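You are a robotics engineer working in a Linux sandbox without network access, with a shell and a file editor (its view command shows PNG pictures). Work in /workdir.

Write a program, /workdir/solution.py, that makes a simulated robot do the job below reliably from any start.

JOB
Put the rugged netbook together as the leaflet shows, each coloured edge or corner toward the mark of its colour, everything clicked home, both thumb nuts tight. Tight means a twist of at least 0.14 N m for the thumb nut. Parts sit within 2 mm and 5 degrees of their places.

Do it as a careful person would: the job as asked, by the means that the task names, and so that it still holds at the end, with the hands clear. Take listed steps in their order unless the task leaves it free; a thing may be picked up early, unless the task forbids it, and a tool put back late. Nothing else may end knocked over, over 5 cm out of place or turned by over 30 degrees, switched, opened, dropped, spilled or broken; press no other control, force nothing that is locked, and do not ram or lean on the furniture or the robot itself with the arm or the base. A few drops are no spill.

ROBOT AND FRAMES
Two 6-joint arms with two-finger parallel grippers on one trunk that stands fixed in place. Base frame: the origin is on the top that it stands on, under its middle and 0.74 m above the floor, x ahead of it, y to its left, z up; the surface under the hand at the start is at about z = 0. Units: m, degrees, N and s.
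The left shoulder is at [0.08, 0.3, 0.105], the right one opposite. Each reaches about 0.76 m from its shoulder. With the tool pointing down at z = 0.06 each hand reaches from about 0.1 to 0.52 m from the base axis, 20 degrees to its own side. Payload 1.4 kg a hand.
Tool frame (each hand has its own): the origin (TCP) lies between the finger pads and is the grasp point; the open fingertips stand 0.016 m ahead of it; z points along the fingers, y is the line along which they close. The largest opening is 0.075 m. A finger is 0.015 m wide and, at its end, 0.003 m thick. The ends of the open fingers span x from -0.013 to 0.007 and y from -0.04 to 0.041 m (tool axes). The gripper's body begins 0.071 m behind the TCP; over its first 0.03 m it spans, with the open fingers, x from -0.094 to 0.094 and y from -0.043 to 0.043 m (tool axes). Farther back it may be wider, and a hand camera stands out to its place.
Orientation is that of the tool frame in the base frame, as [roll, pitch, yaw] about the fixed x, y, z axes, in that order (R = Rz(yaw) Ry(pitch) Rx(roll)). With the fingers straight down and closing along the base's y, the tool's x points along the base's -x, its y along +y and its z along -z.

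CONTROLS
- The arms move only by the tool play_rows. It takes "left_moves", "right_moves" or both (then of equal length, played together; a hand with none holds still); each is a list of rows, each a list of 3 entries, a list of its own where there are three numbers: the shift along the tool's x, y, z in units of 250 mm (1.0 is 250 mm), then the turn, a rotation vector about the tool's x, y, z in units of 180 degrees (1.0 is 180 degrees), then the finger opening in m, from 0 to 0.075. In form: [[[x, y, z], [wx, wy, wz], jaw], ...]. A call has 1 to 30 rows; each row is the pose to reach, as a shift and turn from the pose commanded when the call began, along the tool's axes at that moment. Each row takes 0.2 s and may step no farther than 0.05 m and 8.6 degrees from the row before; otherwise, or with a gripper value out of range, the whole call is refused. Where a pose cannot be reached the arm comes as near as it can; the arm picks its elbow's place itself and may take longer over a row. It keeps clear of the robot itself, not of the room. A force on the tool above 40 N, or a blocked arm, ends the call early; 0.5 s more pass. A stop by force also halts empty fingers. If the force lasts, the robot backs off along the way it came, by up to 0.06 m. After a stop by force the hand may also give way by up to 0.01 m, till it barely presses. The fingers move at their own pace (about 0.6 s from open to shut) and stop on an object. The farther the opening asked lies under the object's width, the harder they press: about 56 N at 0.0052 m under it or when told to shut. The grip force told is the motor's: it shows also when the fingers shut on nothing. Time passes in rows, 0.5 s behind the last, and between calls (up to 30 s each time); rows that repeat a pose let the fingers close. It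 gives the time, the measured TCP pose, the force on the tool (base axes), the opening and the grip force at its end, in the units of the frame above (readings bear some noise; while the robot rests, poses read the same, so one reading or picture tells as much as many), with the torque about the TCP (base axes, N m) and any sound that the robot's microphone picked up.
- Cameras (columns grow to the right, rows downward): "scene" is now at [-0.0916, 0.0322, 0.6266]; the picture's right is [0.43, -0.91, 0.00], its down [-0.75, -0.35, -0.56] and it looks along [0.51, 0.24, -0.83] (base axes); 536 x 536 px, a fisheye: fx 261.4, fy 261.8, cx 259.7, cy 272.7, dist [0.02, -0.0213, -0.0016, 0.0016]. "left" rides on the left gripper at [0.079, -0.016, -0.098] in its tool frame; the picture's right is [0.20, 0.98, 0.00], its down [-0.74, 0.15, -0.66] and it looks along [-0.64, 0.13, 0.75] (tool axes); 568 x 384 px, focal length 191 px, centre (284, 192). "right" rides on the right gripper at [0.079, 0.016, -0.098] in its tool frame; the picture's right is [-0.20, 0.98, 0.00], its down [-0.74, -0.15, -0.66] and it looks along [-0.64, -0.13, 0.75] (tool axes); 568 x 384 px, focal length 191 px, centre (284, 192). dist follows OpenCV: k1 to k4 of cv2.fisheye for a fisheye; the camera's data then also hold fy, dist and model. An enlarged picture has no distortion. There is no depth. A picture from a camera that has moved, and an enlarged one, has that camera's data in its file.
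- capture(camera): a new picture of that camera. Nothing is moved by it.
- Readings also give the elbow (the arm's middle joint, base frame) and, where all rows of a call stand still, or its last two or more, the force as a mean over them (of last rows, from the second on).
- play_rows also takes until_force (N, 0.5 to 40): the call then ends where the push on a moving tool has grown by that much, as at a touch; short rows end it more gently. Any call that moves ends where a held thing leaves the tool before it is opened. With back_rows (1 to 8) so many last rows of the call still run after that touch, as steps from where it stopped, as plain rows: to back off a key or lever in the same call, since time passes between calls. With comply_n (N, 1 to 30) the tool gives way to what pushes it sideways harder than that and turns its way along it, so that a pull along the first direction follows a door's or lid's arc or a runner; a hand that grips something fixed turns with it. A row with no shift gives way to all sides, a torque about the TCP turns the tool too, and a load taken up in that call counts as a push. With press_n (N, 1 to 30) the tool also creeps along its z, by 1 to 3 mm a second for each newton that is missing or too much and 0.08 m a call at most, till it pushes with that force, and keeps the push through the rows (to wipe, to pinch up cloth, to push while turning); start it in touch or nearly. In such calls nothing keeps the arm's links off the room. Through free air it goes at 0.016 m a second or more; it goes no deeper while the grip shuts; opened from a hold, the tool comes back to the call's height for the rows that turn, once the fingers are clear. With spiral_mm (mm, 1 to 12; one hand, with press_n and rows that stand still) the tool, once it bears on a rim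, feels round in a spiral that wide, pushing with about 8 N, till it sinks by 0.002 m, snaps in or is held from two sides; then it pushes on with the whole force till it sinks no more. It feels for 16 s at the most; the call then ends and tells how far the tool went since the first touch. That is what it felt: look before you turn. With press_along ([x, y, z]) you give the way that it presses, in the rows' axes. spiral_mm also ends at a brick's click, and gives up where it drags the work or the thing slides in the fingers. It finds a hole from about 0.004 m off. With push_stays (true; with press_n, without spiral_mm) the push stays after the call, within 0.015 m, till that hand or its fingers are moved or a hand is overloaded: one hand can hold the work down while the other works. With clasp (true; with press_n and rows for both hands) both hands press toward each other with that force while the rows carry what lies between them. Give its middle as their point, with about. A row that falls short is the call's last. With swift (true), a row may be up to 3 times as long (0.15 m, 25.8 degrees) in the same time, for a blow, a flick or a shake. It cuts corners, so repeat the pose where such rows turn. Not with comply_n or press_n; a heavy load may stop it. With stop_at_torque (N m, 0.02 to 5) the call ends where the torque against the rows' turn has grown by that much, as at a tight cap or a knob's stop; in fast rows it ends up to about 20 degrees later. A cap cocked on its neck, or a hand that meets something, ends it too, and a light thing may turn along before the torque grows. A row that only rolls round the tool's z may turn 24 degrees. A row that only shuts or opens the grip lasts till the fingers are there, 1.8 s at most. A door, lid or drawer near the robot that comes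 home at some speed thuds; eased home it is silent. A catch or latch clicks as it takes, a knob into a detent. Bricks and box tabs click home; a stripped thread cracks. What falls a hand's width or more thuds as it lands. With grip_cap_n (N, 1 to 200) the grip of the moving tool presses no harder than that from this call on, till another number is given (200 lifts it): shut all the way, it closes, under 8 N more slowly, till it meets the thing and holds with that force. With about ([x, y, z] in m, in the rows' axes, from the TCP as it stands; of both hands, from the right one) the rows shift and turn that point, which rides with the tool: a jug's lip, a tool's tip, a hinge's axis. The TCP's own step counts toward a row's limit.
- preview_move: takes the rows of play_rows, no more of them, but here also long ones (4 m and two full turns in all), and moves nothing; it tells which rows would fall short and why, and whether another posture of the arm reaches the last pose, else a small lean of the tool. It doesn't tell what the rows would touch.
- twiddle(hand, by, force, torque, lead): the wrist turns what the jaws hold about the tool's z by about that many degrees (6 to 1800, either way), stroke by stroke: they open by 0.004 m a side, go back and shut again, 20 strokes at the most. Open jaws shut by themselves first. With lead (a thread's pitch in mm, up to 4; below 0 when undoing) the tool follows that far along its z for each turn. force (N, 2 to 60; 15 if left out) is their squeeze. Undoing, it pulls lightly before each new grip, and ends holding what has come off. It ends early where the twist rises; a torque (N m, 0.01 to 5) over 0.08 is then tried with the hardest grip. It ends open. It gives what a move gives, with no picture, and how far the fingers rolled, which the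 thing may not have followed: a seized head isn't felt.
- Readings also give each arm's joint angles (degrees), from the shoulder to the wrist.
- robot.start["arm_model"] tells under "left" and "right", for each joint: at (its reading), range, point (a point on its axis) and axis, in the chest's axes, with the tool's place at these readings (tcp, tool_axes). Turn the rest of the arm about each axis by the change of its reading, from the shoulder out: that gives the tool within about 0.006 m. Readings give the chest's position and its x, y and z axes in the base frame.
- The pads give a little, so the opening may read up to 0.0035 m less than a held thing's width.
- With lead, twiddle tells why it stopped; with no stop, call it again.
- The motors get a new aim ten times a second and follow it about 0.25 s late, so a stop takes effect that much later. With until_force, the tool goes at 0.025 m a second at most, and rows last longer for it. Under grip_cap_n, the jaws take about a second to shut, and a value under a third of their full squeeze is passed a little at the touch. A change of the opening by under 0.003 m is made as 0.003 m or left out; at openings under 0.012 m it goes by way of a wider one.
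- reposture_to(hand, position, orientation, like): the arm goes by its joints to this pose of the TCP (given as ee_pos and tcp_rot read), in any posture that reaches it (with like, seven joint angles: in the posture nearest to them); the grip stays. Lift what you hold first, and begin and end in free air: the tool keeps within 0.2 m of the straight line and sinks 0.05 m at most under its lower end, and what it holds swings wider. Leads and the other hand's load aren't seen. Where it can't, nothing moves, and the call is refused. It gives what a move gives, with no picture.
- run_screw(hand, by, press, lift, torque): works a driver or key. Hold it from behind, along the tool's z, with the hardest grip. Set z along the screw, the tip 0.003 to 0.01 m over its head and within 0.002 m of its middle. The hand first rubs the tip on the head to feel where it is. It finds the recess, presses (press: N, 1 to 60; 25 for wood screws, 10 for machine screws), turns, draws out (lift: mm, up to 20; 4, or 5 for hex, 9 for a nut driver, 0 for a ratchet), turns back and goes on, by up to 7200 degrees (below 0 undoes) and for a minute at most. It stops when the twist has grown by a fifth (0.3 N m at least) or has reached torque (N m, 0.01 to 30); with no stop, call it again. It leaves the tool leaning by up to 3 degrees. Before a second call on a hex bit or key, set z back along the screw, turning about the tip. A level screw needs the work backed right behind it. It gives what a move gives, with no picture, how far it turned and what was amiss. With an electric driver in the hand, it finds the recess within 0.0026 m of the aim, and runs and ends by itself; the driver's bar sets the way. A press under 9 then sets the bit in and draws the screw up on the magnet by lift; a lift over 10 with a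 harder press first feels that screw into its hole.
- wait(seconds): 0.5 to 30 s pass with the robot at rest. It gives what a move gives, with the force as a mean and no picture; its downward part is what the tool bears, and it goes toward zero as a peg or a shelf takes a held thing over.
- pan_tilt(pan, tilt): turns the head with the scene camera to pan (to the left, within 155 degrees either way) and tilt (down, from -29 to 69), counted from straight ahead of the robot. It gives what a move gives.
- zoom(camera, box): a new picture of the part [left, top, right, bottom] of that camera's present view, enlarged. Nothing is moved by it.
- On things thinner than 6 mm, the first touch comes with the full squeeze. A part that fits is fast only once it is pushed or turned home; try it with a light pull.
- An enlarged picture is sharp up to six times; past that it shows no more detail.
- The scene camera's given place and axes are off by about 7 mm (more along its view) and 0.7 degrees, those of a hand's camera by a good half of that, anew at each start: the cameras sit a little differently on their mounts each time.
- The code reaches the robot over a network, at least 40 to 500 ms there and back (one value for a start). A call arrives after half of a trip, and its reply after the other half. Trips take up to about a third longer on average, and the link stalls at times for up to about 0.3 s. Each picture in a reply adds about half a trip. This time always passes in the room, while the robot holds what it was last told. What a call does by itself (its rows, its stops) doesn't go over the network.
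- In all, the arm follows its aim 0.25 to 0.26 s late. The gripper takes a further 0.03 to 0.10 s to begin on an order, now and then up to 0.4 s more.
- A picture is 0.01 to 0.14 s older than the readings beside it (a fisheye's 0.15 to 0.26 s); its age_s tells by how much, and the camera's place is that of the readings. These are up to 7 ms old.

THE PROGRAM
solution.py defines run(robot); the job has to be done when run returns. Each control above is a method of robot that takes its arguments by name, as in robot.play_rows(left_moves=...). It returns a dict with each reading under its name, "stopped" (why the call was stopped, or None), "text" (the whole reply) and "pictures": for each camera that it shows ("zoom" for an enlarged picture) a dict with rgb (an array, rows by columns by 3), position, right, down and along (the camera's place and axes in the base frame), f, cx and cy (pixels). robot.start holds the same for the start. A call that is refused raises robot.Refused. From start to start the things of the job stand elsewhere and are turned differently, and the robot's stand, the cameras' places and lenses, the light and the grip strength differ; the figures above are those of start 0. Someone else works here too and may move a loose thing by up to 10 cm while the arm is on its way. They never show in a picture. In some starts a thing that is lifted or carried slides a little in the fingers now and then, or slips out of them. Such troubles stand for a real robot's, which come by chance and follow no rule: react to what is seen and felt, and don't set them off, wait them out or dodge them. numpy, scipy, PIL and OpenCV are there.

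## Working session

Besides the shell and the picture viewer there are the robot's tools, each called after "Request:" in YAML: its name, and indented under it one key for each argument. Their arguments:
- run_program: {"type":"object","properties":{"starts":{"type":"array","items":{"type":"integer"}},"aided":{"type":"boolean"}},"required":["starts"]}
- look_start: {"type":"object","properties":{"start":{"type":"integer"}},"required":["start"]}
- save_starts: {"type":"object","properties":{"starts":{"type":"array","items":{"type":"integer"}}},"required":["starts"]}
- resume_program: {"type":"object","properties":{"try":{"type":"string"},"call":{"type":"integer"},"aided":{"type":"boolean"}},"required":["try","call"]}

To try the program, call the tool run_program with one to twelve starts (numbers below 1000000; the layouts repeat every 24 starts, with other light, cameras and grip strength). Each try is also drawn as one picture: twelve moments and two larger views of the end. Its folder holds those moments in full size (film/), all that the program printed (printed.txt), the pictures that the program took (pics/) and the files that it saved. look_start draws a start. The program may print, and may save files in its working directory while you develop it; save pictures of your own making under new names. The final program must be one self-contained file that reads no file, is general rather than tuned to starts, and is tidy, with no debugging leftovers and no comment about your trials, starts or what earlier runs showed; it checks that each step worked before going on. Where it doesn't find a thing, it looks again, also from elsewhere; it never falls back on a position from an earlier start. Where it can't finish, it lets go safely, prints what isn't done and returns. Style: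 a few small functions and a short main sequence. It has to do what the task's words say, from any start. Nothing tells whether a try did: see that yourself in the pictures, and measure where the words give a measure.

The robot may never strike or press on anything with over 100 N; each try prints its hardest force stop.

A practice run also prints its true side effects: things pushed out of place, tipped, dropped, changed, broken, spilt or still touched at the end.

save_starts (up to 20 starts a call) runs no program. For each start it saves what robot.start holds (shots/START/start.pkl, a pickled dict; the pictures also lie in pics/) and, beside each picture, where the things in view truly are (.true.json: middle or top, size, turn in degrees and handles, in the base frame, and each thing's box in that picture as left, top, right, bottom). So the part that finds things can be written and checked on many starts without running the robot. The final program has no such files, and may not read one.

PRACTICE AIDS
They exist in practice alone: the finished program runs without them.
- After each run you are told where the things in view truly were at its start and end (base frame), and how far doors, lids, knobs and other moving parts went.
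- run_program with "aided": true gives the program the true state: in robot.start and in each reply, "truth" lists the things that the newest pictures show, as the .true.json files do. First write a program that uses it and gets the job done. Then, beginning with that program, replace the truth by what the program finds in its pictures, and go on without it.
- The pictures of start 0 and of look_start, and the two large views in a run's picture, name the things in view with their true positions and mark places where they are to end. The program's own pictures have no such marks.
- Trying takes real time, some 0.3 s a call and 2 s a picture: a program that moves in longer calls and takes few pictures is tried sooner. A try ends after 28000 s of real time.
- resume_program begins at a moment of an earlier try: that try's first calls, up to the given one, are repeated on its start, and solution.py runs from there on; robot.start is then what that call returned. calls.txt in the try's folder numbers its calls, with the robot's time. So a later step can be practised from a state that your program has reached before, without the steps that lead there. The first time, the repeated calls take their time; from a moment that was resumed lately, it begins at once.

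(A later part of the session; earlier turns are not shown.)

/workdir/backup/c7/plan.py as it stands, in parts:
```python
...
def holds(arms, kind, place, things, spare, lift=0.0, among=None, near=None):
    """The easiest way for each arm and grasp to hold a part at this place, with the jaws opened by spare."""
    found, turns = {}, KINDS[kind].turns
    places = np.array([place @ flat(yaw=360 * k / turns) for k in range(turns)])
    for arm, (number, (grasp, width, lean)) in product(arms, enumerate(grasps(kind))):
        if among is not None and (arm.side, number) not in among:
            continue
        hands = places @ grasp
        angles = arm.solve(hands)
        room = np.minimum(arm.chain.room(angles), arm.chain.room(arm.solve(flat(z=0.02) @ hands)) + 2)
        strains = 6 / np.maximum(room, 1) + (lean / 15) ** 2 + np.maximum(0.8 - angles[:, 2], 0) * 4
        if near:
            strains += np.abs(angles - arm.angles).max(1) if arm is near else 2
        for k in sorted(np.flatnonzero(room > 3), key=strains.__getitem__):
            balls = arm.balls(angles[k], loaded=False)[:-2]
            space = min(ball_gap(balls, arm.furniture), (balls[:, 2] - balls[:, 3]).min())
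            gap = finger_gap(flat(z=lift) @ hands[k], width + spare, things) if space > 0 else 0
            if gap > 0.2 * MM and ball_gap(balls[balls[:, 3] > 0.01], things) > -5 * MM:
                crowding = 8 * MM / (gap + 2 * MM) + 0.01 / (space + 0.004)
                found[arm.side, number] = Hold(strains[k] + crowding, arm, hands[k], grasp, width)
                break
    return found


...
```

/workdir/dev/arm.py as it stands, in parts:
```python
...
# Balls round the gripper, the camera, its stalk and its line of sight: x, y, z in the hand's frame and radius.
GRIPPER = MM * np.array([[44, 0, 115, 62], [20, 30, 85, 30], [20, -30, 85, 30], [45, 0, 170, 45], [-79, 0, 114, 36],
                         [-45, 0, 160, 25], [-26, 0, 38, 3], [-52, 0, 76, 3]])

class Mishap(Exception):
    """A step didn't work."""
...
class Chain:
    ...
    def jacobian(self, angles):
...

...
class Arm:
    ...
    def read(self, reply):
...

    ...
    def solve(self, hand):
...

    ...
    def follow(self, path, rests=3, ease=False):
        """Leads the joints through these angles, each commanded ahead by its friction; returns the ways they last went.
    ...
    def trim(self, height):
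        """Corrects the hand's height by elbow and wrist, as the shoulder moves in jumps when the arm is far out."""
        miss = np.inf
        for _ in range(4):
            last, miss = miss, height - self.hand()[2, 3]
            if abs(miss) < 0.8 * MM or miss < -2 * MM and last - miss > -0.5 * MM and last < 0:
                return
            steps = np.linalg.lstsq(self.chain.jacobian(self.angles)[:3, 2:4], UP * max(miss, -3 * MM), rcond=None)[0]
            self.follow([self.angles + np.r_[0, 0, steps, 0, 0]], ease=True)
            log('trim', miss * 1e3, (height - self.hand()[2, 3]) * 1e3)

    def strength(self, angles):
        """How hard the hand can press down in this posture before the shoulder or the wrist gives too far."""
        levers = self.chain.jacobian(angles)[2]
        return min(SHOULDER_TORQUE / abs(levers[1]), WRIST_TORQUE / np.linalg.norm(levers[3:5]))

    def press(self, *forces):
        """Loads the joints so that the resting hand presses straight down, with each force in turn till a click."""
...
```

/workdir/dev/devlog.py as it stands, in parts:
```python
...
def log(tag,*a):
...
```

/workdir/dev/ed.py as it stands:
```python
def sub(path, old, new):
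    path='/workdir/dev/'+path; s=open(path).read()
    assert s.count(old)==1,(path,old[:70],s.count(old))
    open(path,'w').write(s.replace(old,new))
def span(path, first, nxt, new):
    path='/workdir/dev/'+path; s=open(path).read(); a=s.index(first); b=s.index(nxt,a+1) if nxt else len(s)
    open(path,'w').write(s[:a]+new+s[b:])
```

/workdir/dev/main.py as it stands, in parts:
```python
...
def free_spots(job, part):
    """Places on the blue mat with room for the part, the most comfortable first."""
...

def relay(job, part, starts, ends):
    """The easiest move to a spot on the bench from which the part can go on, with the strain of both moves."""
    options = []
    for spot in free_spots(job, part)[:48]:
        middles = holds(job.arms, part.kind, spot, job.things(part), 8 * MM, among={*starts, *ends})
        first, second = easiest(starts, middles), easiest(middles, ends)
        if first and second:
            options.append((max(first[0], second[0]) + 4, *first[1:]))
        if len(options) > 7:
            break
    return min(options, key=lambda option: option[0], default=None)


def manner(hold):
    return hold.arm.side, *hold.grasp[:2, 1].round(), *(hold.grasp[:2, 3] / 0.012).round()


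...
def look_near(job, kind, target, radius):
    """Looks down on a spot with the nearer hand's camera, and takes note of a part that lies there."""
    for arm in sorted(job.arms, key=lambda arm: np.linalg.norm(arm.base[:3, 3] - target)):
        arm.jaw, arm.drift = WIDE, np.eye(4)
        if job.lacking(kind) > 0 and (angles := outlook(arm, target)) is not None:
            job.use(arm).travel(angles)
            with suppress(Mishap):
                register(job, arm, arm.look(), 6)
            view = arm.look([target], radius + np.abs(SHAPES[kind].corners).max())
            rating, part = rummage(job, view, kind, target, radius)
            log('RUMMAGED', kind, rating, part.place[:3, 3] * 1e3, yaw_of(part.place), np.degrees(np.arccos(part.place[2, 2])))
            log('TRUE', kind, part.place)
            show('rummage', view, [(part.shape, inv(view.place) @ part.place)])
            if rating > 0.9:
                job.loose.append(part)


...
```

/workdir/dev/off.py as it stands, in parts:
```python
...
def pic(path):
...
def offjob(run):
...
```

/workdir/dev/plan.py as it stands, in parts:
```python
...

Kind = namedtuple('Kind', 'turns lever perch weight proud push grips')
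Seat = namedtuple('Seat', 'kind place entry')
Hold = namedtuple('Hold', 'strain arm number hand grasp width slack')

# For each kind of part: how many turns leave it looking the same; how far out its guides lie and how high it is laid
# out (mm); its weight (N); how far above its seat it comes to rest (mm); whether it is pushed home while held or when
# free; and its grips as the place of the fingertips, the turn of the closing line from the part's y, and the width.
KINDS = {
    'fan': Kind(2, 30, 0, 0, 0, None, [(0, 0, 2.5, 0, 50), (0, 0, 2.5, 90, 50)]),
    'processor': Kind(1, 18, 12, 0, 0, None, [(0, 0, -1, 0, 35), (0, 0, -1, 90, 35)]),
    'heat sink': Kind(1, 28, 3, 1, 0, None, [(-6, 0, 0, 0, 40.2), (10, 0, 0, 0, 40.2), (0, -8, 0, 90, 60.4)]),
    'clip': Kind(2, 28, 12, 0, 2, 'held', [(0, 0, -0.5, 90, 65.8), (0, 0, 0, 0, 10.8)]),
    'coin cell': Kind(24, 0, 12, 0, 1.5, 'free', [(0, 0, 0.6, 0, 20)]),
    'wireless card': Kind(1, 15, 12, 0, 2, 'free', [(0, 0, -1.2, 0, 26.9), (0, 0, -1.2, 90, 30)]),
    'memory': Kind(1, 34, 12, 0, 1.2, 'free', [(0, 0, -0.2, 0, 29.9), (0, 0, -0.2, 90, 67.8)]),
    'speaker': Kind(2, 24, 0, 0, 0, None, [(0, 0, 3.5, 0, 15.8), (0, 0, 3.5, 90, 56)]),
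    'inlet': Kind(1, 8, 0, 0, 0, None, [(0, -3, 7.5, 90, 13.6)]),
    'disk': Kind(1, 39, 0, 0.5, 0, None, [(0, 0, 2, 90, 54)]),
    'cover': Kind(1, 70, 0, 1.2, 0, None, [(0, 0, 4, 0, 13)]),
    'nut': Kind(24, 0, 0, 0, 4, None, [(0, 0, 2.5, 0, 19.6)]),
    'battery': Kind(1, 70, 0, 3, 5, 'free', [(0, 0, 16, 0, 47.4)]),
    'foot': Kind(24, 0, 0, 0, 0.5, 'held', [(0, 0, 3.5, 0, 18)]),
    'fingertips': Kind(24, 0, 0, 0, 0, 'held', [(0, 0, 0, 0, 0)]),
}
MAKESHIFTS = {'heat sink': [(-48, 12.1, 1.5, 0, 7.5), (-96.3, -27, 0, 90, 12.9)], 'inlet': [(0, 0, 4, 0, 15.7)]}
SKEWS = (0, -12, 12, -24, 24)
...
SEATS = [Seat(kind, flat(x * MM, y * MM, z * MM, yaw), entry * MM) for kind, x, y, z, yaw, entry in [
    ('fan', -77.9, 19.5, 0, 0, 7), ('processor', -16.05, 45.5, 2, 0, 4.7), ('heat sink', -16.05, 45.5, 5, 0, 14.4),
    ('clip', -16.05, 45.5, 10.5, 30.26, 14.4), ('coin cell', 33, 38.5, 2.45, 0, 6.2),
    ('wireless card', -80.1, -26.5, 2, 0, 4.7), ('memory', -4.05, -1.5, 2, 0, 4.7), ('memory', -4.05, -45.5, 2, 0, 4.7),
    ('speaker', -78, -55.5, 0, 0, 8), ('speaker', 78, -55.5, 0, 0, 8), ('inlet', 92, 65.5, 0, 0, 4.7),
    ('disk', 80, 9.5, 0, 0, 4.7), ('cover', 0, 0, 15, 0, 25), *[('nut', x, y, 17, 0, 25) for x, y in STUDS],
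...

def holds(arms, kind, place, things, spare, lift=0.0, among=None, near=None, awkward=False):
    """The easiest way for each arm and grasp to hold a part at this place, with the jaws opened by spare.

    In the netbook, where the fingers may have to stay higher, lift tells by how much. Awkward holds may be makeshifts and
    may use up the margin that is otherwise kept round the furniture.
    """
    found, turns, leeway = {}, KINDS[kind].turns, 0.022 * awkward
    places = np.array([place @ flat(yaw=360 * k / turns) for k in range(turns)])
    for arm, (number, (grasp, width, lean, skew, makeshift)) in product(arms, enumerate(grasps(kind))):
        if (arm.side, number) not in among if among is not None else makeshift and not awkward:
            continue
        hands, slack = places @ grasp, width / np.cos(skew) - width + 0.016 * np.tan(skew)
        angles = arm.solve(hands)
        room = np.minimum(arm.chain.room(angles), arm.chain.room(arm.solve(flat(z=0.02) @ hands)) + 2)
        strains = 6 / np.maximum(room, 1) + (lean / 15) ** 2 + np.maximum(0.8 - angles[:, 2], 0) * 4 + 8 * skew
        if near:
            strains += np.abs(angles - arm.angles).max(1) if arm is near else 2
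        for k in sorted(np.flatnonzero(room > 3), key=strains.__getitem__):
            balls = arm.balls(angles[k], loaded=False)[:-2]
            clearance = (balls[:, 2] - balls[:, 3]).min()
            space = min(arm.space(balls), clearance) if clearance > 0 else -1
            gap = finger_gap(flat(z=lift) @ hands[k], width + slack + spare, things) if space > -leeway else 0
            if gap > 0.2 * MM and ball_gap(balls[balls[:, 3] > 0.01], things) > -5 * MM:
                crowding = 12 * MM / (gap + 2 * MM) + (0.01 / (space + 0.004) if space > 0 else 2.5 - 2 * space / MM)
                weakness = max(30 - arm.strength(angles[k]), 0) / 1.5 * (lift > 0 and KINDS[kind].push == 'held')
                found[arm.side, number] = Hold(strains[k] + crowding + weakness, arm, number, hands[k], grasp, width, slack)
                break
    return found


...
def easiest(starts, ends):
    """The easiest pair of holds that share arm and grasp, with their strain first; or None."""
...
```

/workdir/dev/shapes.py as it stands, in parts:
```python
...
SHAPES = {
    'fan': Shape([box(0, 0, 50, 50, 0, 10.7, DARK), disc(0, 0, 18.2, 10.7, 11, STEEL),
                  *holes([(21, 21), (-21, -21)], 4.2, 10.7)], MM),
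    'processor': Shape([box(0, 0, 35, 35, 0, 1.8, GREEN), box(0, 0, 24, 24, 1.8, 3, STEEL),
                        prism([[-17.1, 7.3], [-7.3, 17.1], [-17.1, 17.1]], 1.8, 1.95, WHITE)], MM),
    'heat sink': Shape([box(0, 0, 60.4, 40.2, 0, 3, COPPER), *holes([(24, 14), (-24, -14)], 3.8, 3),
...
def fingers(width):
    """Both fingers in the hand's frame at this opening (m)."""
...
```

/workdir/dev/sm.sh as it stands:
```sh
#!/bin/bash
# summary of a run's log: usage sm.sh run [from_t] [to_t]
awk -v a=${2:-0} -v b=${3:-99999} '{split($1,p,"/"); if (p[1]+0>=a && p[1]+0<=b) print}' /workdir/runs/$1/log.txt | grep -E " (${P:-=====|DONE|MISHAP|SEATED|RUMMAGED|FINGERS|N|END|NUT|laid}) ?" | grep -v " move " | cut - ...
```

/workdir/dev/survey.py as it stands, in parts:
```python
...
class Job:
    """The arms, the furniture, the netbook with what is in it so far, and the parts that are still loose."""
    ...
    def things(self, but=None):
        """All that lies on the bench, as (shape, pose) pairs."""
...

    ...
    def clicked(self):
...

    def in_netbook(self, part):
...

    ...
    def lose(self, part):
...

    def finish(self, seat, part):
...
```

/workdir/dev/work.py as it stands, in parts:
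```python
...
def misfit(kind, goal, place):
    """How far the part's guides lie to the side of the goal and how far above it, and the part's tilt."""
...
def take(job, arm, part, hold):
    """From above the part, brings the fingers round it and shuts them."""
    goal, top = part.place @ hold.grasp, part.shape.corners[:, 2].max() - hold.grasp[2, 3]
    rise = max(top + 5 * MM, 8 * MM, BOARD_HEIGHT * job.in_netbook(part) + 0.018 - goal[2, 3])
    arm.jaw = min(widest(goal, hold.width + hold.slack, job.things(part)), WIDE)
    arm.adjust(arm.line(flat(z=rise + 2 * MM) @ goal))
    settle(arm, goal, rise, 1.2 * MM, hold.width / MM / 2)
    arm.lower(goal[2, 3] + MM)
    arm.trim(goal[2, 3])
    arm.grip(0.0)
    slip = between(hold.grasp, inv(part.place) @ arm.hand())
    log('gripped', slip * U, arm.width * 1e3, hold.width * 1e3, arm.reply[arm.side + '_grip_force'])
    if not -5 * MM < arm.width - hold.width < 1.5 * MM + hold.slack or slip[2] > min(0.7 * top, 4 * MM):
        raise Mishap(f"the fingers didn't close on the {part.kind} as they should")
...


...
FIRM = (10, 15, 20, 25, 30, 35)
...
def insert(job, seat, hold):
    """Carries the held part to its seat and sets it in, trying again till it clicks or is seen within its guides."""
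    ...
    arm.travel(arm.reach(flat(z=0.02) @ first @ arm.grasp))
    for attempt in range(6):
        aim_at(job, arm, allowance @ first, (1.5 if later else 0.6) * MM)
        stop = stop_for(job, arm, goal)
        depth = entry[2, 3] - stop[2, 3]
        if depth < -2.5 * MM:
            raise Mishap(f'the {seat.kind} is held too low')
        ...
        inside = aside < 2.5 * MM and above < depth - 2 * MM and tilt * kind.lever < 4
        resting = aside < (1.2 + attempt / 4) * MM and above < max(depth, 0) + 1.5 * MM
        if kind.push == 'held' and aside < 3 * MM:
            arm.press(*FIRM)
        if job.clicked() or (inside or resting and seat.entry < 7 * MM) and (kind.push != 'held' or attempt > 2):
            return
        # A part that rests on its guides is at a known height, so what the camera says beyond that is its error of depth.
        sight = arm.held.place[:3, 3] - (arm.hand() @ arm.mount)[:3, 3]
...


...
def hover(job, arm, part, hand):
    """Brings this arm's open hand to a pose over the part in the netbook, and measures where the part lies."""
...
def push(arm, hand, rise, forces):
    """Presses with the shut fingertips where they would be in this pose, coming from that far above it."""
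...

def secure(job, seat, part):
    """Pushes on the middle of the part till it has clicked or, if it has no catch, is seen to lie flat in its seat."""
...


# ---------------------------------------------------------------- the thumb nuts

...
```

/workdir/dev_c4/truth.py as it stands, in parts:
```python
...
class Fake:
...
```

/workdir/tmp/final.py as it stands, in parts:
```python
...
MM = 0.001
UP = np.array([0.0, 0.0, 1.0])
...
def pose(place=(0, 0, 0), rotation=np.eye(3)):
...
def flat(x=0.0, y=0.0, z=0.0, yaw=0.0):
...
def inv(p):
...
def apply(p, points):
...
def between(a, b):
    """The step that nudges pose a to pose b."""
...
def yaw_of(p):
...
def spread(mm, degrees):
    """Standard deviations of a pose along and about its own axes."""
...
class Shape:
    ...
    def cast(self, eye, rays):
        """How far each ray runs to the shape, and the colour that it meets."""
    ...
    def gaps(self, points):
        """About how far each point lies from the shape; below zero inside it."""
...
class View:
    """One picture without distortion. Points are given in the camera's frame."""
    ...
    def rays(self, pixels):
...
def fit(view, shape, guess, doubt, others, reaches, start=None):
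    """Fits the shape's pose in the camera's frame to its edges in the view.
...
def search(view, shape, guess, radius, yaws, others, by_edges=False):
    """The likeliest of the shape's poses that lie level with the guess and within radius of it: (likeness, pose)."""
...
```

View /workdir/runs/027_start5/film.png

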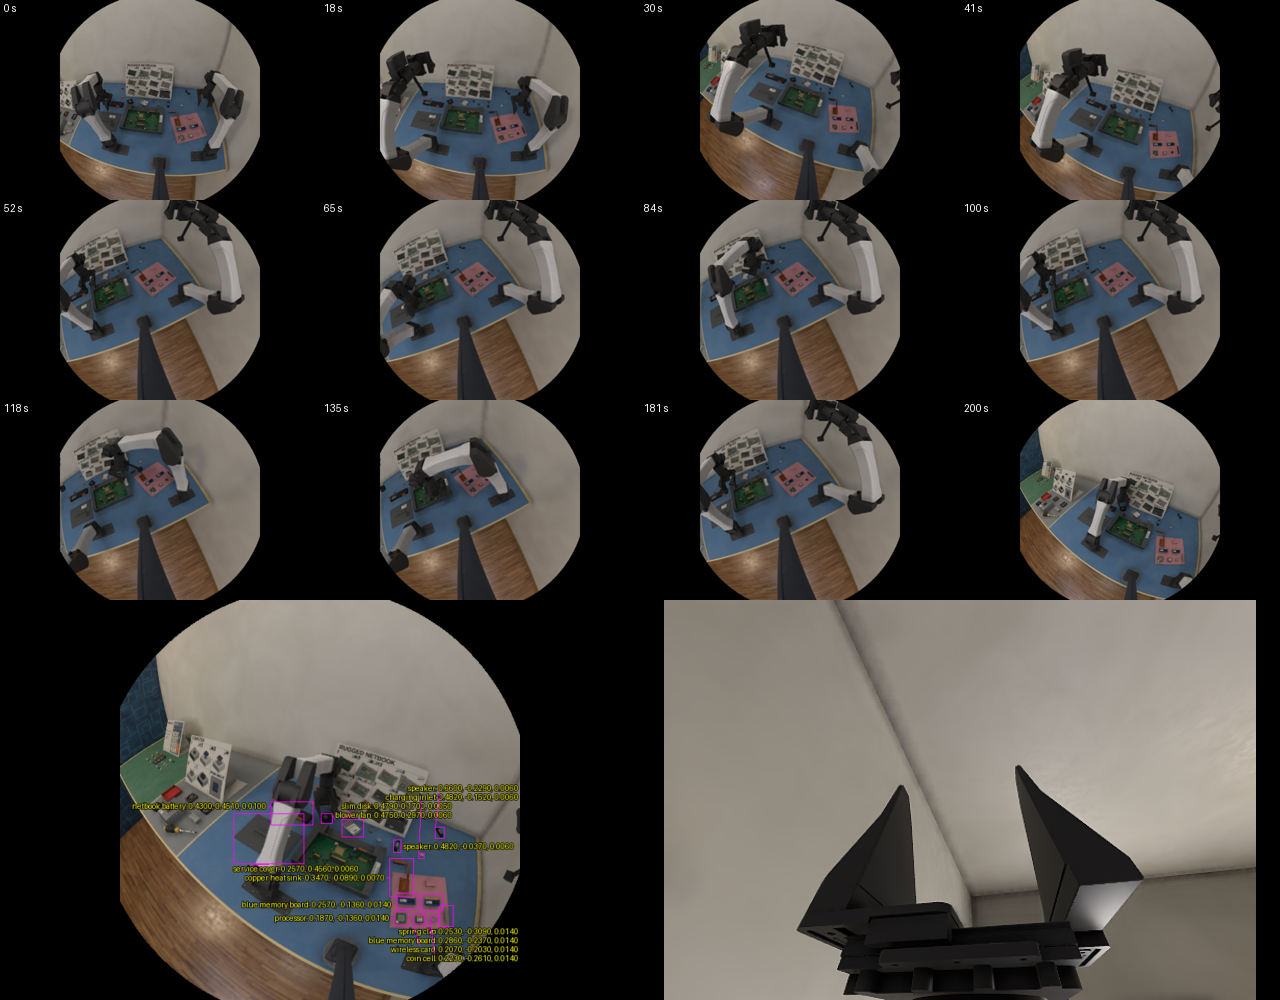

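```bash
cd /workdir; python3 -c "
import cv2,numpy as np
a=cv2.imread('runs/027_start5/pics/091_zoom.png'); b=cv2.imread('runs/027_start5/pics/092_left.png')[::-1,::-1]
print(a.shape,b.shape)
h=700; a=cv2.resize(a,(int(a.shape[1]*h/a.shape[0]),h)); b=cv2.resize(b,(int(b.shape[1]*h/b.shape[0]),h))
cv2.imwrite('tmp/m0.png',(255*(np.hstack([a,b])/255.)**.7).astype('uint8'))
" && echo ok
```

```text
(536, 536, 3) (384, 568, 3)
ok
```

View /workdir/tmp/m0.png

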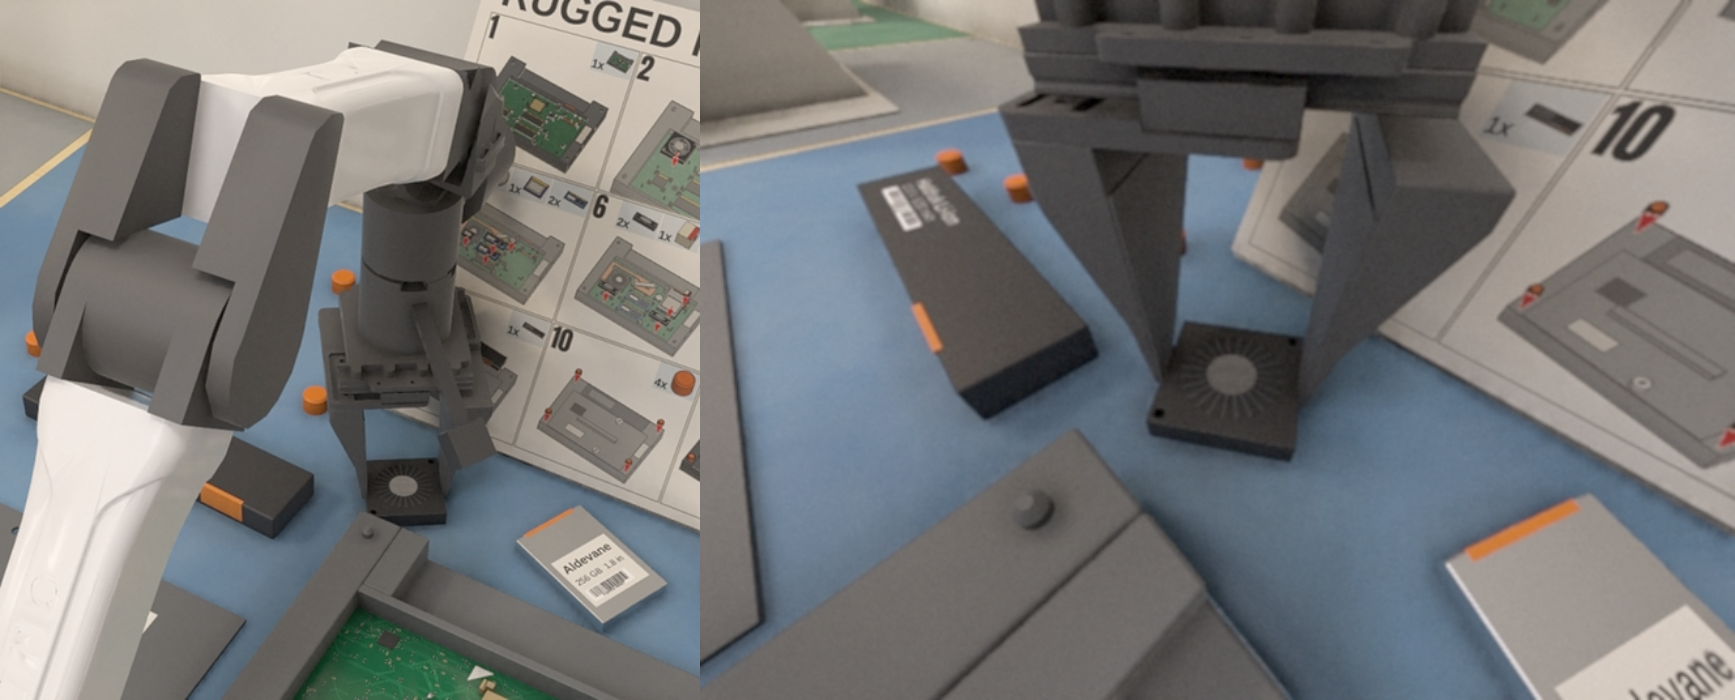

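```bash
cd /workdir/dev; cat > t_x.py <<'E'
from off import *
v=View(pic('/workdir/runs/027_start5/pics/092_left.png')); v.blind=[]
job=Job(truth.Fake(5)); arm=job.arms[0]
best=max((fit(v,fingers(0.0487),inv(arm.told_mount),spread(5,.4),[],(6,4,3,2,1,.6),inv(arm.told_mount)@pose(s)) for s in product((-.005,0,.005),repeat=3)),key=lambda f:f[1]); H=best[0]; print('fingers',best[1])
g=inv(v.told)@flat(.475,.297,0,-56)
f=max((fit(v,SHAPES['fan'],g@flat(yaw=k),spread(10,4),[(fingers(.0487),H)],(8,6,4,2,1,.6),g@flat(x,y,z,k)) for x,y,z in product((-.01,0,.01),repeat=3) for k in (0,90)),key=lambda f:f[1]); print('fan',f[1],between(f[0],H)*U)
F=f[0]; 
yaw=yaw_of(v.told@F); W=flat(.475,.297,0,-56+round((yaw+56)/90)*90)@inv(F)
for px in [(1235,255),(1400,343),(1735,510)]:
    u=np.array([568-(px[0]-700)/700*384,384-px[1]/700*384])-.5
    r=W[:3,:3]@v.rays(u[None])[0]; print(W[:3,3]-r*W[2,3]/r[2])
hand=W@H; print(hand[:3,3],yaw_of(hand))
for p in [(64,-58,66),(94,-43,87),(94,43,87),(64,58,66),(29,-42,26)]: print(p,apply(hand,np.array(p)*MM))
print(apply(hand,GRIPPER[:4,:3]))
E
python3 t_x.py
```

```text
fingers 0.5014285714285714
fan 0.9496644295302014 [-0.03 -1.98 10.15  0.06  0.24 90.11]
[0.54 0.36 0.  ]
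[0.55 0.26 0.  ]
[0.56 0.16 0.  ]
[0.47 0.3  0.01] 34.10467872770462
(64, -58, 66) [0.56 0.28 0.08]
(94, -43, 87) [0.58 0.31 0.1 ]
(94, 43, 87) [0.53 0.38 0.1 ]
(64, 58, 66) [0.49 0.38 0.08]
(29, -42, 26) [0.52 0.28 0.04]
[[0.51 0.32 0.13]
 [0.47 0.33 0.1 ]
 [0.51 0.28 0.1 ]
 [0.51 0.32 0.18]]
```

```bash
cd /workdir; python3 - <<'E'
import re
T=open('runs/026_start5/texts.txt').read().split('\n\n')
for t in T:
    m=re.search(r'\bt: ([\d.]+)',t)
    if m and 188<float(m[1])<198: print(m[1],*[re.search(k+r': (.*)',t)[1] for k in('left_ee_pos','left_width','left_ft_force','left_torque','left_joint angles')])
E
grep " move " runs/026_start5/log.txt | awk -F/ '$1>=190 && $1<=196' | cut -c1-260
```

```text
188.6 [0.4741, 0.2966, 0.0377] 0.0679 [-5.3, -0.1, -0.7] [0.0, -0.02, 0.03] [-3.3, 40.6, 0.0, 69.3, 68.0, 88.4, 30.6]
190.1 [0.4766, 0.297, 0.03] 0.0679 [-0.6, -0.3, -1.1] [0.0, 0.01, 0.0] [-3.3, 39.8, 0.0, 72.2, 64.4, 88.4, 30.5]
191.5 [0.477, 0.2973, 0.0314] 0.0679 [4.3, 0.8, 0.8] [0.04, 0.02, -0.02] [-3.3, 39.6, 0.0, 72.2, 64.4, 88.4, 30.5]
193.6 [0.4757, 0.2968, 0.0251] 0.0679 [-3.8, 0.5, 3.0] [0.02, -0.39, 0.0] [-3.3, 40.4, 0.0, 72.3, 64.3, 88.4, 30.5]
195.1 [0.4753, 0.2962, 0.0254] 0.0679 [2.2, 0.0, 2.8] [-0.06, -0.22, 0.03] [-3.2, 40.3, 0.0, 72.5, 64.2, 88.4, 30.5]
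196.4 [0.4752, 0.2967, 0.0257] 0.0487 [1.2, -0.7, -0.9] [0.03, -0.03, 0.02] [-3.3, 40.3, 0.0, 72.5, 64.3, 88.3, 30.5]
197.7 [0.4753, 0.2964, 0.0257] 0.0568 [1.8, -0.1, -0.5] [-0.01, 0.01, -0.02] [-3.2, 40.3, 0.0, 72.5, 64.3, 88.4, 30.5]
190/269 move left 1 [3.24, 39.06, 58.48, -102.03, -1.56, 30.37] [0.0, -1.44, 2.74, -3.72, 0.0, -0.2] [-0.04, -0.67, -0.15, -0.06, 0.03, -0.13] [0.0, -1.0, 1.0, -1.0, 0.0, -1.0] [0.32, 1.09, 0.86, 0.74, 0.86, 0.75] [0.0, 0.07, -0.09, -0.02, 0.0, -0.03]
192/271 move left 1 [3.29, 39.06, 58.48, -101.97, -1.59, 30.37] [0.0, -0.67, -0.15, 0.0, 0.0, -0.13] [-0.03, -0.49, -0.12, 0.0, -0.01, -0.1] [0.0, -1.0, -1.0, 0.0, 0.0, -1.0] [0.32, 1.14, 0.83, 0.74, 0.86, 0.75] [0.0, -0.21, -0.11, -0.03, 0.0, -0.03]
194/273 move left 0 [3.32, 41.27, 58.6, -101.98, -1.58, 30.47] [0.0, 1.73, 0.0, 0.0, 0.0, 0.0] [0.05, 0.96, -0.23, 0.2, 0.01, -0.07] [0.0, 1.0, 0.0, 0.0, 0.0, 0.0] [0.32, 1.18, 0.84, 0.74, 0.86, 0.75] [0.0, -0.37, -0.11, -0.03, 0.0, -0.03]
195/274 move left 1 [3.27, 40.32, 59.51, -102.96, -1.58, 30.53] [0.0, 0.0, 0.68, -0.79, 0.0, 0.0] [0.06, 0.02, 0.71, -0.92, 0.05, 0.04] [0.0, 0.0, 1.0, -1.0, 0.0, 0.0] [0.32, 1.18, 0.84, 0.74, 0.86, 0.75] [0.0, -0.37, -0.11, -0.03, 0.0, -0.03]
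```

```bash
cd /workdir/dev; P="=====|DONE|MISHAP|SEATED|CHECK|PUSHED|push|pressed|gripped" ./sm.sh 026_start7 560 860 | head -70
```

```text
561/756 SEATED 0 0.69 0.29 1.90
564/760 pressed 10.00 [-1.18, 0.83, 11.03] False [289.01 221.26  33.95]
565/764 pressed 15.00 [-1.98, 1.01, 16.26] False [288.78 221.86  33.22]
567/767 pressed 20.00 [-1.45, 0.23, 19.44] True [288.34 222.34  31.1 ]
571/775 push left 2.28 51.44
571/775 DONE clip 16
571/776 ===== coin cell left 20.00 strain 1.91 4.28 lean 10.00
592/795 gripped [ 2.41 -1.42  4.36  0.53  0.07 -0.2 ] 0.00 20.00 43.20
592/795 MISHAP the fingers didn't close on the coin cell as they should
604/819 ===== coin cell left 20.00 strain 1.89 4.28 lean 10.00
628/838 gripped [-0.87 -0.16  0.17  0.48  0.97 -0.03] 18.30 20.00 60.20
649/879 SEATED 0 0.34 0.16 -0.75
654/887 push left 2.78 47.90
654/889 CHECK coin cell 0.23 1.66 0.83 True
663/900 pressed 10.00 [-2.72, 1.34, 9.22] False [276.14 169.46  30.17]
664/902 pressed 15.00 [-1.92, 1.06, 14.03] False [276.24 169.79  29.78]
665/904 pressed 20.00 [-1.35, 0.01, 18.84] True [276.2  169.73  28.48]
667/906 PUSHED 1.52 [-1.6   0.37  1.02  0.1  -0.56 -0.12] True
670/910 DONE coin cell 15
670/910 ===== wireless card left 30.00 strain 1.97 4.68 lean 10.00
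691/931 gripped [-2.01 -2.23  0.7  -0.66 -0.29 -0.53] 28.70 30.00 60.20
719/989 SEATED 0 0.79 0.28 0.70
723/995 push left 3.30 35.01
723/997 CHECK wireless card 1.43 3.36 0.10 True
732/1005 pressed 10.00 [-0.82, -0.27, 9.78] True [213.53 282.53  29.83]
734/1007 PUSHED 1.60 [ 1.16  0.33  2.14  0.2  -0.06 -0.14] True
737/1011 DONE wireless card 14
737/1011 ===== memory left 29.90 strain 1.46 2.89 lean 0.00
758/1033 gripped [ 1.53 -0.25 -0.15  0.21 -0.92 -0.12] 28.70 29.90 60.10
778/1076 SEATED 0 0.98 0.26 0.50
782/1081 push left 1.98 62.17
782/1083 CHECK memory 0.88 2.85 1.92 True
790/1091 pressed 10.00 [-0.11, 0.96, 10.29] False [237.03 205.07  30.41]
792/1093 pressed 15.00 [0.5, -0.3, 14.76] False [237.09 205.36  30.01]
793/1095 pressed 20.00 [-0.15, 0.66, 20.27] False [236.77 205.16  29.71]
795/1098 pressed 25.00 [0.78, -0.07, 22.9] False [235.78 205.7   27.92]
796/1100 pressed 30.00 [0.88, 0.32, 28.28] False [234.21 206.17  26.14]
797/1103 pressed 35.00 [-0.84, 0.67, 34.26] True [234.24 206.55  24.85]
799/1105 PUSHED 1.44 [ 0.26 -0.02  0.44 -0.   -0.2  -0.18] True
802/1109 DONE memory 13
802/1110 ===== memory left 67.80 strain 2.56 3.99 lean 5.00
826/1131 gripped [-2.09  3.71  0.32  0.62 -0.3  -0.05] 66.40 67.80 59.90
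848/1174 SEATED 0 0.41 0.14 1.50
852/1180 push left 2.46 69.15
852/1185 CHECK memory 0.25 1.40 1.08 True
```

```bash
cd /workdir/dev; t=$(grep "===== battery" ../runs/026_start4/log.txt | head -1 | cut -d/ -f1); P="=====|DONE|MISHAP|SEATED|CHECK|PUSHED|push|pressed|gripped|tipped|misfit|direct|touch" ./sm.sh 026_start4 $((t-1)) $((t+110)) | head -50; P="=====|DONE|MISHAP|SEATED|CHECK|PUSHED|direct" ./sm.sh 026_start4 $((t+110)) $((t+480)) | head -30
```

```text
2870/4260 misfit [ 0.1  -0.88  0.1   0.07  0.22  0.  ]
2870/4260 DONE nut 5
2870/4260 direct battery 14 19 11.30
2870/4260 ===== battery left 47.40 strain 5.74 5.56 lean 25.00
2909/4298 gripped [-0.06  0.86  0.48  0.44  0.93 -0.  ] 47.60 47.40 54.00
2938/4350 tipped [-3.74  3.38  0.46  0.03  3.5   0.07] [-0.09, 1.9, 1.83]
2940/4354 tipped [13.75  4.56 -1.62  0.68  1.63 -0.42] [-4.46, 3.99, -2.92]
2942/4360 tipped [19.72  5.94 -1.51  1.05 -1.8  -1.55] [6.63, -4.56, -1.69]
2945/4366 tipped [13.35  5.9  -6.15  0.87 -2.19 -0.73] [6.27, -4.09, -2.61]
2947/4372 tipped [ 6.42  1.53 -6.44  0.28 -1.49  0.06] [6.46, -4.69, -1.4]
2949/4375 touch 8.56 depth 12.80
2953/4384 pressed 6.00 [-3.22, 2.42, 5.82] False [395.5   40.49  45.89]
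2954/4389 misfit [ 7.81  1.28  2.98  0.79 -5.52 -0.13]
2954/4389 SEATED 0 8.00 6.38 12.80
2978/4448 tipped [-3.44  2.29  0.05  0.13  3.65 -0.18] [-0.48, 1.31, 1.22]
2979/4453 tipped [11.38  6.04 -2.    0.79  1.87 -0.41] [-4.18, 3.96, -3.65]
2994/4489 SEATED 1 7.49 5.99 12.80
3022/4563 SEATED 2 12.17 5.15 12.80
3051/4624 SEATED 3 14.14 4.53 12.80
3081/4686 SEATED 4 13.52 5.24 12.80
3113/4750 SEATED 5 13.18 5.36 12.80
3117/4757 MISHAP the battery doesn't go into its seat
3155/4803 direct battery 24 19 6.28
3155/4803 ===== battery left 47.40 strain 3.42 2.86 lean 0.00
3217/4875 SEATED 0 1.43 2.89 12.80
3222/4887 CHECK battery 0.18 7.69 2.76 False
3236/4901 PUSHED 5.93 [ 1.17 -0.44  5.85  0.47 -0.45 -0.16] False
3239/4911 CHECK battery 0.75 4.20 2.11 True
3256/4930 PUSHED 4.88 [-0.08 -0.69  0.98  0.07  0.1  -0.12] True
3260/4935 DONE battery 4
3260/4936 direct foot 34 64 4.02
3260/4936 direct foot 32 64 4.10
3260/4937 direct foot 34 64 4.05
3260/4937 direct foot 44 64 10.20
3260/4937 ===== foot left 18.00 strain 1.43 2.59 lean 0.00
3307/5022 SEATED 0 1.30 -1.69 3.10
3318/5047 DONE foot 3
3318/5048 direct foot 32 40 3.35
3318/5048 direct foot 34 40 3.31
3318/5049 direct foot 44 40 8.72
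3318/5049 ===== foot left 18.00 strain 1.47 1.84 lean 0.00
```

```bash
cd /workdir/dev; for r in 026_start14 026_start4; do echo $r; t=$(grep "===== coin" ../runs/$r/log.txt | head -1 | cut -d/ -f1); u=$(grep "DONE coin" ../runs/$r/log.txt | head -1 | cut -d/ -f1); P="=====|DONE|MISHAP|SEATED|CHECK|PUSHED|push|pressed|gripped|TRUE" ./sm.sh $r $t $u | grep -v "TRUE" | head -60; done
```

```text
026_start14
856/1207 push left 2.13 39.14
856/1207 DONE clip 16
856/1208 ===== coin cell right 20.00 strain 2.16 5.25 lean 10.00
882/1235 gripped [ 2.69  0.31  1.02 -0.26 -1.11  0.2 ] 18.30 20.00 57.90
911/1285 SEATED 0 3.10 -1.97 0.25
933/1328 SEATED 1 1.43 -0.30 -0.25
937/1333 push left 5.00 36.49
959/1352 CHECK coin cell 1.19 1.89 1.06 True
967/1359 pressed 10.00 [-0.93, 0.79, 9.8] False [323.29 111.67  30.22]
968/1361 pressed 15.00 [-1.38, 0.96, 15.63] True [323.06 111.74  28.91]
969/1363 PUSHED 2.12 [-0.01 -1.13  1.44  0.05 -0.06 -0.05] True
973/1366 DONE coin cell 15
973/1366 ===== wireless card left 30.00 strain 2.89 3.47 lean 5.00
026_start4
1174/1775 push left 4.07 33.21
1174/1775 DONE clip 16
1174/1776 ===== coin cell right 20.00 strain 1.82 4.99 lean 0.00
1192/1791 gripped [-1.26  0.55  0.59  0.01  0.49  0.17] 18.30 20.00 53.50
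1223/1843 SEATED 0 2.07 0.13 -0.25
1236/1863 SEATED 1 0.56 -0.62 -0.25
1242/1869 push right 3.81 29.09
1242/1871 CHECK coin cell 0.68 1.67 0.27 True
1251/1877 pressed 10.00 [-1.56, -1.88, 11.32] False [324.12  18.84  28.42]
1252/1878 pressed 15.00 [-1.2, -2.01, 17.29] False [323.4   19.23  27.5 ]
1254/1880 pressed 20.00 [-1.94, -3.19, 22.71] False [323.15  19.35  26.46]
1256/1881 pressed 25.00 [-0.98, -1.02, 26.69] False [321.62  17.21  21.15]
1257/1883 pressed 29.14 [-2.13, -3.05, 30.81] False [321.7   16.46  19.83]
1259/1885 PUSHED 1.18 [ 1.05  0.25  1.14  0.44 -0.14  0.34] False
1262/1890 CHECK coin cell 0.16 0.87 0.26 True
1271/1897 pressed 10.00 [-0.21, -0.08, 11.6] False [324.82  18.88  28.69]
1273/1899 pressed 15.00 [-1.27, -1.86, 17.66] False [323.68  19.04  27.76]
1274/1901 pressed 20.00 [-1.62, -3.32, 23.06] False [323.26  19.5   27.04]
1276/1903 pressed 25.00 [-1.76, -2.85, 26.33] False [322.23  16.86  21.13]
1278/1906 pressed 29.14 [-1.55, -2.79, 31.04] False [321.71  16.84  19.91]
1279/1908 PUSHED 1.66 [ 1.75 -0.33  1.56  0.16  0.09  0.4 ] False
1283/1913 CHECK coin cell 0.37 0.72 0.48 True
1292/1920 pressed 10.00 [-0.04, -0.31, 12.43] False [326.11  19.17  28.3 ]
1294/1922 pressed 15.00 [-0.88, -1.42, 17.53] False [325.79  19.26  27.38]
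1295/1924 pressed 20.00 [-1.69, -2.72, 23.34] False [325.05  19.6   26.35]
1297/1926 pressed 25.00 [-1.41, -1.87, 26.76] False [323.34  17.37  20.54]
1298/1928 pressed 29.06 [-0.73, -0.9, 32.01] False [323.01  17.46  19.63]
1300/1930 PUSHED 1.16 [-0.08 -1.48  0.44  0.24  0.08  0.12] False
1304/1934 CHECK coin cell 0.33 0.64 0.86 True
1304/1934 MISHAP the coin cell doesn't lie in its seat
1322/1956 ===== coin cell right 20.00 strain 4.83 4.22 lean 10.00
1352/1978 gripped [ 1.91 -0.13  1.9  -0.53 -0.29  0.3 ] 18.30 20.00 54.10
1352/1978 MISHAP the fingers didn't close on the coin cell as they should
1366/1995 push left 3.00 30.92
1386/2007 CHECK coin cell 0.19 0.97 1.53 True
1395/2015 pressed 10.00 [-1.58, 1.85, 11.12] False [326.39  18.93  29.  ]
1397/2017 pressed 15.00 [-1.78, 2.18, 16.69] True [325.32  18.44  27.38]
1398/2018 PUSHED 1.85 [ 0.31  1.39  1.42  0.07  0.15 -0.06] True
1402/2022 DONE coin cell 15
1402/2023 ===== wireless card right 30.00 strain 2.61 4.83 lean 10.00
```

```bash
cd /workdir/dev; cat > t_x.py <<'E'
from off import *
import ast
for run in ['026_start4','026_start14','026_start7']:
    job,V=offjob(run)
    for seat in SEATS[:4]:
        job.finish(seat,next(p for p in job.loose if p.kind==seat.kind))
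    L=open(f'/workdir/runs/{run}/log.txt').read().splitlines(); on=False; mv=None
    for l in L:
        if '===== coin' in l: on=True
        if 'DONE coin' in l: break
        if ' move ' in l: mv=l
        if on and ' pressed 10' in l:
            side=mv.split()[2]; q=np.radians(ast.literal_eval(re.search(r'\[.*?\]',mv)[0])); arm=job.arms[side=='right']
            H=inv(job.netbook)@arm.hand(q); print(run,l.split()[0],side,np.degrees(q).round(),'yaw in netbook %.0f'%yaw_of(H),'z axis',H[:3,2])
            H[:3,3]=[.033,.0385,.00565]
            own=fingers(0.); pts=np.r_[own.edges[:,:3],own.corners]; g=job.built.gaps(apply(H,pts)); print('   gap',g.min()*1e3,pts[g.argmin()]*1e3, own.gaps(apply(inv(H),job.built.corners)).min()*1e3, job.built.corners[own.gaps(apply(inv(H),job.built.corners)).argmin()]*1e3)
E
python3 t_x.py
```

```text
026_start4 1251/1877 right [  60.   32.   70. -102.   -9.   89.] yaw in netbook -122 z axis [-0.09 -0.12  0.99]
   gap 0.98131037 [ 8.59 -3.44  2.92] 0.513291 [26.8 32.3  6.2]
026_start4 1271/1897 right [  60.   32.   70. -102.   -9.   89.] yaw in netbook -122 z axis [-0.09 -0.13  0.99]
   gap 0.93048716 [ 8.59 -3.44  2.92] 0.48132706 [26.8 32.3  6.2]
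026_start4 1292/1920 right [  60.   33.   69. -101.   -9.   89.] yaw in netbook -122 z axis [-0.09 -0.13  0.99]
   gap 0.92895 [ 8.59 -3.44  2.92] 0.480955 [26.8 32.3  6.2]
026_start4 1395/2015 left [ -58.   26.   80. -107.    9.  -91.] yaw in netbook -59 z axis [ 0.07 -0.15  0.99]
   gap 0.84107745 [7.94 3.31 2.19] 0.46678028 [39.2 32.3  6.2]
026_start14 967/1359 left [ -34.   14.   93. -117.   -1.    3.] yaw in netbook 59 z axis [-0.11 -0.14  0.98]
   gap 1.9855834 [-6.    1.39  0.  ] 1.8602087 [26.48 33.76  2.45]
026_start7 663/900 left [ -27.    7.  102. -110.   -1.   25.] yaw in netbook 88 z axis [-0.02  0.    1.  ]
   gap 2.4612565 [25.42 -0.6  21.92] 2.8876846 [26.8 32.3  6.2]
```

```bash
cd /workdir; mkdir -p backup/c12a; cp dev/{vis,shapes,arm,plan,survey,work,main}.py backup/c12a/; cd dev; cat > /tmp/e1.py <<'E'
import sys; sys.path.insert(0,'/workdir/dev')
from ed import *
sub('arm.py','''GRIPPER = MM * np.array([[44, 0, 115, 62], [20, 30, 85, 30], [20, -30, 85, 30], [45, 0, 170, 45], [-79, 0, 114, 36],
                         [-45, 0, 160, 25], [-26, 0, 38, 3], [-52, 0, 76, 3]])''',
'''GRIPPER = MM * np.array([[44, 0, 115, 62], [20, 30, 85, 30], [20, -30, 85, 30], [74, 32, 102, 27], [74, -32, 102, 27],
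                         [45, 0, 170, 45], [-79, 0, 114, 36], [-45, 0, 160, 25], [-26, 0, 38, 3], [-52, 0, 76, 3]])''')
span('arm.py','        miss = np.inf\n','    def strength','''        goal, urge = np.r_[self.hand()[:2, 3], height], 0.002
        for _ in range(5):
            miss, before = goal - self.hand()[:3, 3], self.angles[2]
            if abs(miss[2]) < 0.8 * MM:
                return
            elbow, wrist = np.linalg.lstsq(self.chain.jacobian(self.angles)[:3, 2:4], np.maximum(miss, -3 * MM), rcond=None)[0]
            self.follow([self.angles + [0, 0, elbow + np.sign(elbow) * urge, wrist, 0, 0]], ease=True)
            urge += 0.003 * (abs(self.angles[2] - before) < 0.3 * abs(elbow))
            log('trim', miss * 1e3, (height - self.hand()[2, 3]) * 1e3)

''')
sub('plan.py',"'turns lever perch weight proud push grips'","'turns lever perch weight proud grips'")
span('plan.py','# For each kind of part','MAKESHIFTS =','''# For each kind of part: how many turns leave it looking the same; how far out its guides lie and how high it is laid
# out (mm); its weight (N); how far above its seat it rests on its catch, if it has one (mm); and its grips as the place
# of the fingertips, the turn of the closing line from the part's y, and the width.
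KINDS = {
    'fan': Kind(2, 30, 0, 0, 0, [(0, 0, 2.5, 0, 50), (0, 0, 2.5, 90, 50)]),
    'processor': Kind(1, 18, 12, 0, 0, [(0, 0, -1, 0, 35), (0, 0, -1, 90, 35)]),
    'heat sink': Kind(1, 28, 3, 1, 0, [(-6, 0, 0, 0, 40.2), (10, 0, 0, 0, 40.2), (0, -8, 0, 90, 60.4)]),
    'clip': Kind(2, 28, 12, 0, 2, [(0, 0, -0.5, 90, 65.8), (0, 0, 0, 0, 10.8)]),
    'coin cell': Kind(24, 0, 12, 0, 1.5, [(0, 0, -1, 0, 20)]),
    'wireless card': Kind(1, 15, 12, 0, 2, [(0, 0, -1.2, 0, 26.9), (0, 0, -1.2, 90, 30)]),
    'memory': Kind(1, 34, 12, 0, 1.2, [(0, 0, -0.2, 0, 29.9), (0, 0, -0.2, 90, 67.8)]),
    'speaker': Kind(2, 24, 0, 0, 0, [(0, 0, 3.5, 0, 15.8), (0, 0, 3.5, 90, 56)]),
    'inlet': Kind(1, 8, 0, 0, 0, [(0, -3, 7.5, 90, 13.6)]),
    'disk': Kind(1, 39, 0, 0.5, 0, [(0, 0, 2, 90, 54)]),
    'cover': Kind(1, 70, 0, 1.2, 0, [(0, 0, 4, 0, 13)]),
    'nut': Kind(24, 0, 0, 0, 4, [(0, 0, 2.5, 0, 19.6)]),
    'battery': Kind(1, 70, 0, 3, 5, [(0, 0, 16, 0, 47.4)]),
    'foot': Kind(24, 0, 0, 0, 0.5, [(0, 0, 3.5, 0, 18)]),
    'fingertips': Kind(1, 0, 0, 0, 0, [(0, 0, 0, 0, 0)]),
}
''')
sub('plan.py','among=None, near=None, awkward=False','among=None, awkward=False')
sub('plan.py','''        strains = 6 / np.maximum(room, 1) + (lean / 15) ** 2 + np.maximum(0.8 - angles[:, 2], 0) * 4 + 8 * skew
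        if near:
            strains += np.abs(angles - arm.angles).max(1) if arm is near else 2
''','''        leaning = (lean / 15) ** 2 * (1 + KINDS[kind].weight * (lift > 0))
        strains = 6 / np.maximum(room, 1) + leaning + np.maximum(0.8 - angles[:, 2], 0) * 4 + 8 * skew
''')
sub('plan.py','''                weakness = max(30 - arm.strength(angles[k]), 0) / 1.5 * (lift > 0 and KINDS[kind].push == 'held')
                found[arm.side, number] = Hold(strains[k] + crowding + weakness, arm''','''                found[arm.side, number] = Hold(strains[k] + crowding, arm''')
sub('work.py','''    if not -5 * MM < arm.width - hold.width''','''    if arm.width < 3 * MM and not job.in_netbook(part):
        job.lose(part)
    if not -5 * MM < arm.width - hold.width''')
sub('work.py','for attempt in range(6):\n        aim_at','for attempt in range(3 if later else 6):\n        aim_at')
sub('work.py','if depth < -2.5 * MM:','if depth < -4.5 * MM:')
sub('work.py','''        resting = aside < (1.2 + attempt / 4) * MM and above < max(depth, 0) + 1.5 * MM
        if kind.push == 'held' and aside < 3 * MM:
            arm.press(*FIRM)
        if job.clicked() or (inside or resting and seat.entry < 7 * MM) and (kind.push != 'held' or attempt > 2):
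            return
''','''        resting = aside < (1.2 + attempt / 4) * MM and above < max(depth, 0) + 1.5 * MM
        if inside or resting and (seat.entry < 7 * MM or depth < 2 * MM):
            return
''')
span('work.py','def secure(','# ---------------------------------------------------------------- the thumb','''def pushing_hold(job, part, goal, used):
    """A strong posture with room for the shut fingertips on the middle of the seated part, unlike those used before."""
    def strain(hold):
        angles = hold.arm.solve(hold.hand)
        way = np.abs(angles - hold.arm.angles).max() if hold.arm is job.at_work else 2
        alike = sum(np.abs(hold.hand - other.hand).max() < 0.4 for other in used)
        return hold.strain + way + 3 * alike + max(35 - hold.arm.strength(angles), 0) / 2 * bool(KINDS[part.kind].proud)

    top = 1 - part.shape.cast(UP, np.array([[0, 0, -1], [5 * MM, 0, -1]]))[0].min()
    return min((hold for yaw in range(0, 180, 15) for hold in holds(
        job.arms, 'fingertips', goal @ flat(z=top, yaw=yaw), job.things(part), 0).values()), key=strain)


def secure(job, seat, part):
    """Pushes on the middle of the part till it has clicked or, if it has no catch, is seen to lie flat in its seat."""
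    kind, goal, used = KINDS[seat.kind], job.netbook @ seat.place, []
    for pushes in range(5):
        if job.clicked():
            return
        hold = pushing_hold(job, part, goal, used)
        log('push', hold.arm.side, hold.strain, hold.arm.strength(hold.arm.solve(hold.hand)), yaw_of(inv(goal) @ hold.hand))
        hover(job, hold.arm, part, flat(z=kind.proud * MM + 0.022) @ hold.hand)
        aside, above, tilt = misfit(seat.kind, goal, part.place)
        square = aside < 2.2 * MM and above < (kind.proud + 2.2) * MM and tilt < np.radians(3)
        log('CHECK', seat.kind, aside * 1e3, above * 1e3, np.degrees(tilt), square)
        if square and not kind.proud and (pushes or above < MM):
            return
        if aside > 3.5 * MM or tilt * kind.lever > 4 + kind.proud or pushes > 1 + 2 * square:
            break
        firm = bool(kind.proud and (square or pushes))
        push(hold.arm, hold.hand, max(above, 0) + 0.008, FIRM if firm else FIRM[:1])
        used += [hold] * firm
    part.seated = False
    raise Mishap(f"the {seat.kind} doesn't lie in its seat")


''')
span('main.py','def relay(','def manner','''def relay(job, part, starts, ends, hops=2):
    """The easiest move to a spot on the bench from which the part can go on, with the strain of both moves."""
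    def holds_at(spot, among=None):
        return holds(job.arms, part.kind, spot, job.things(part), 8 * MM, among=among)

    options, spots = [], []
    for spot in free_spots(job, part):
        if second := easiest(holds_at(spot, ends), ends):
            spots.append(spot)
            if first := easiest(starts, holds_at(spot, starts)):
                options.append((max(first[0], second[0]) + 4, *first[1:]))
        if len(options) > 7 or len(spots) > 40:
            break
    if spots and not options and hops > 1:
        return relay(job, part, starts, holds_at(spots[0]), 1)
    return min(options, key=lambda option: option[0], default=None)


''')
sub('main.py','if rating > 0.9:','if rating > 1.03:')
E
python3 /tmp/e1.py && ls -d ../runs/*/views.pkl
```

```text
../runs/019_start18/views.pkl
../runs/021_start0/views.pkl
../runs/021_start1/views.pkl
../runs/021_start18/views.pkl
../runs/021_start8/views.pkl
../runs/022_start0/views.pkl
../runs/022_start1/views.pkl
../runs/022_start18/views.pkl
../runs/022_start8/views.pkl
../runs/023_start1/views.pkl
../runs/023_start18/views.pkl
../runs/023_start6/views.pkl
../runs/023_start8/views.pkl
../runs/024_start13/views.pkl
../runs/024_start3/views.pkl
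../runs/024_start4/views.pkl
../runs/024_start8/views.pkl
../runs/025_start14/views.pkl
../runs/025_start16/views.pkl
../runs/025_start2/views.pkl
../runs/025_start9/views.pkl
../runs/026_start14/views.pkl
../runs/026_start4/views.pkl
../runs/026_start5/views.pkl
../runs/026_start7/views.pkl
```

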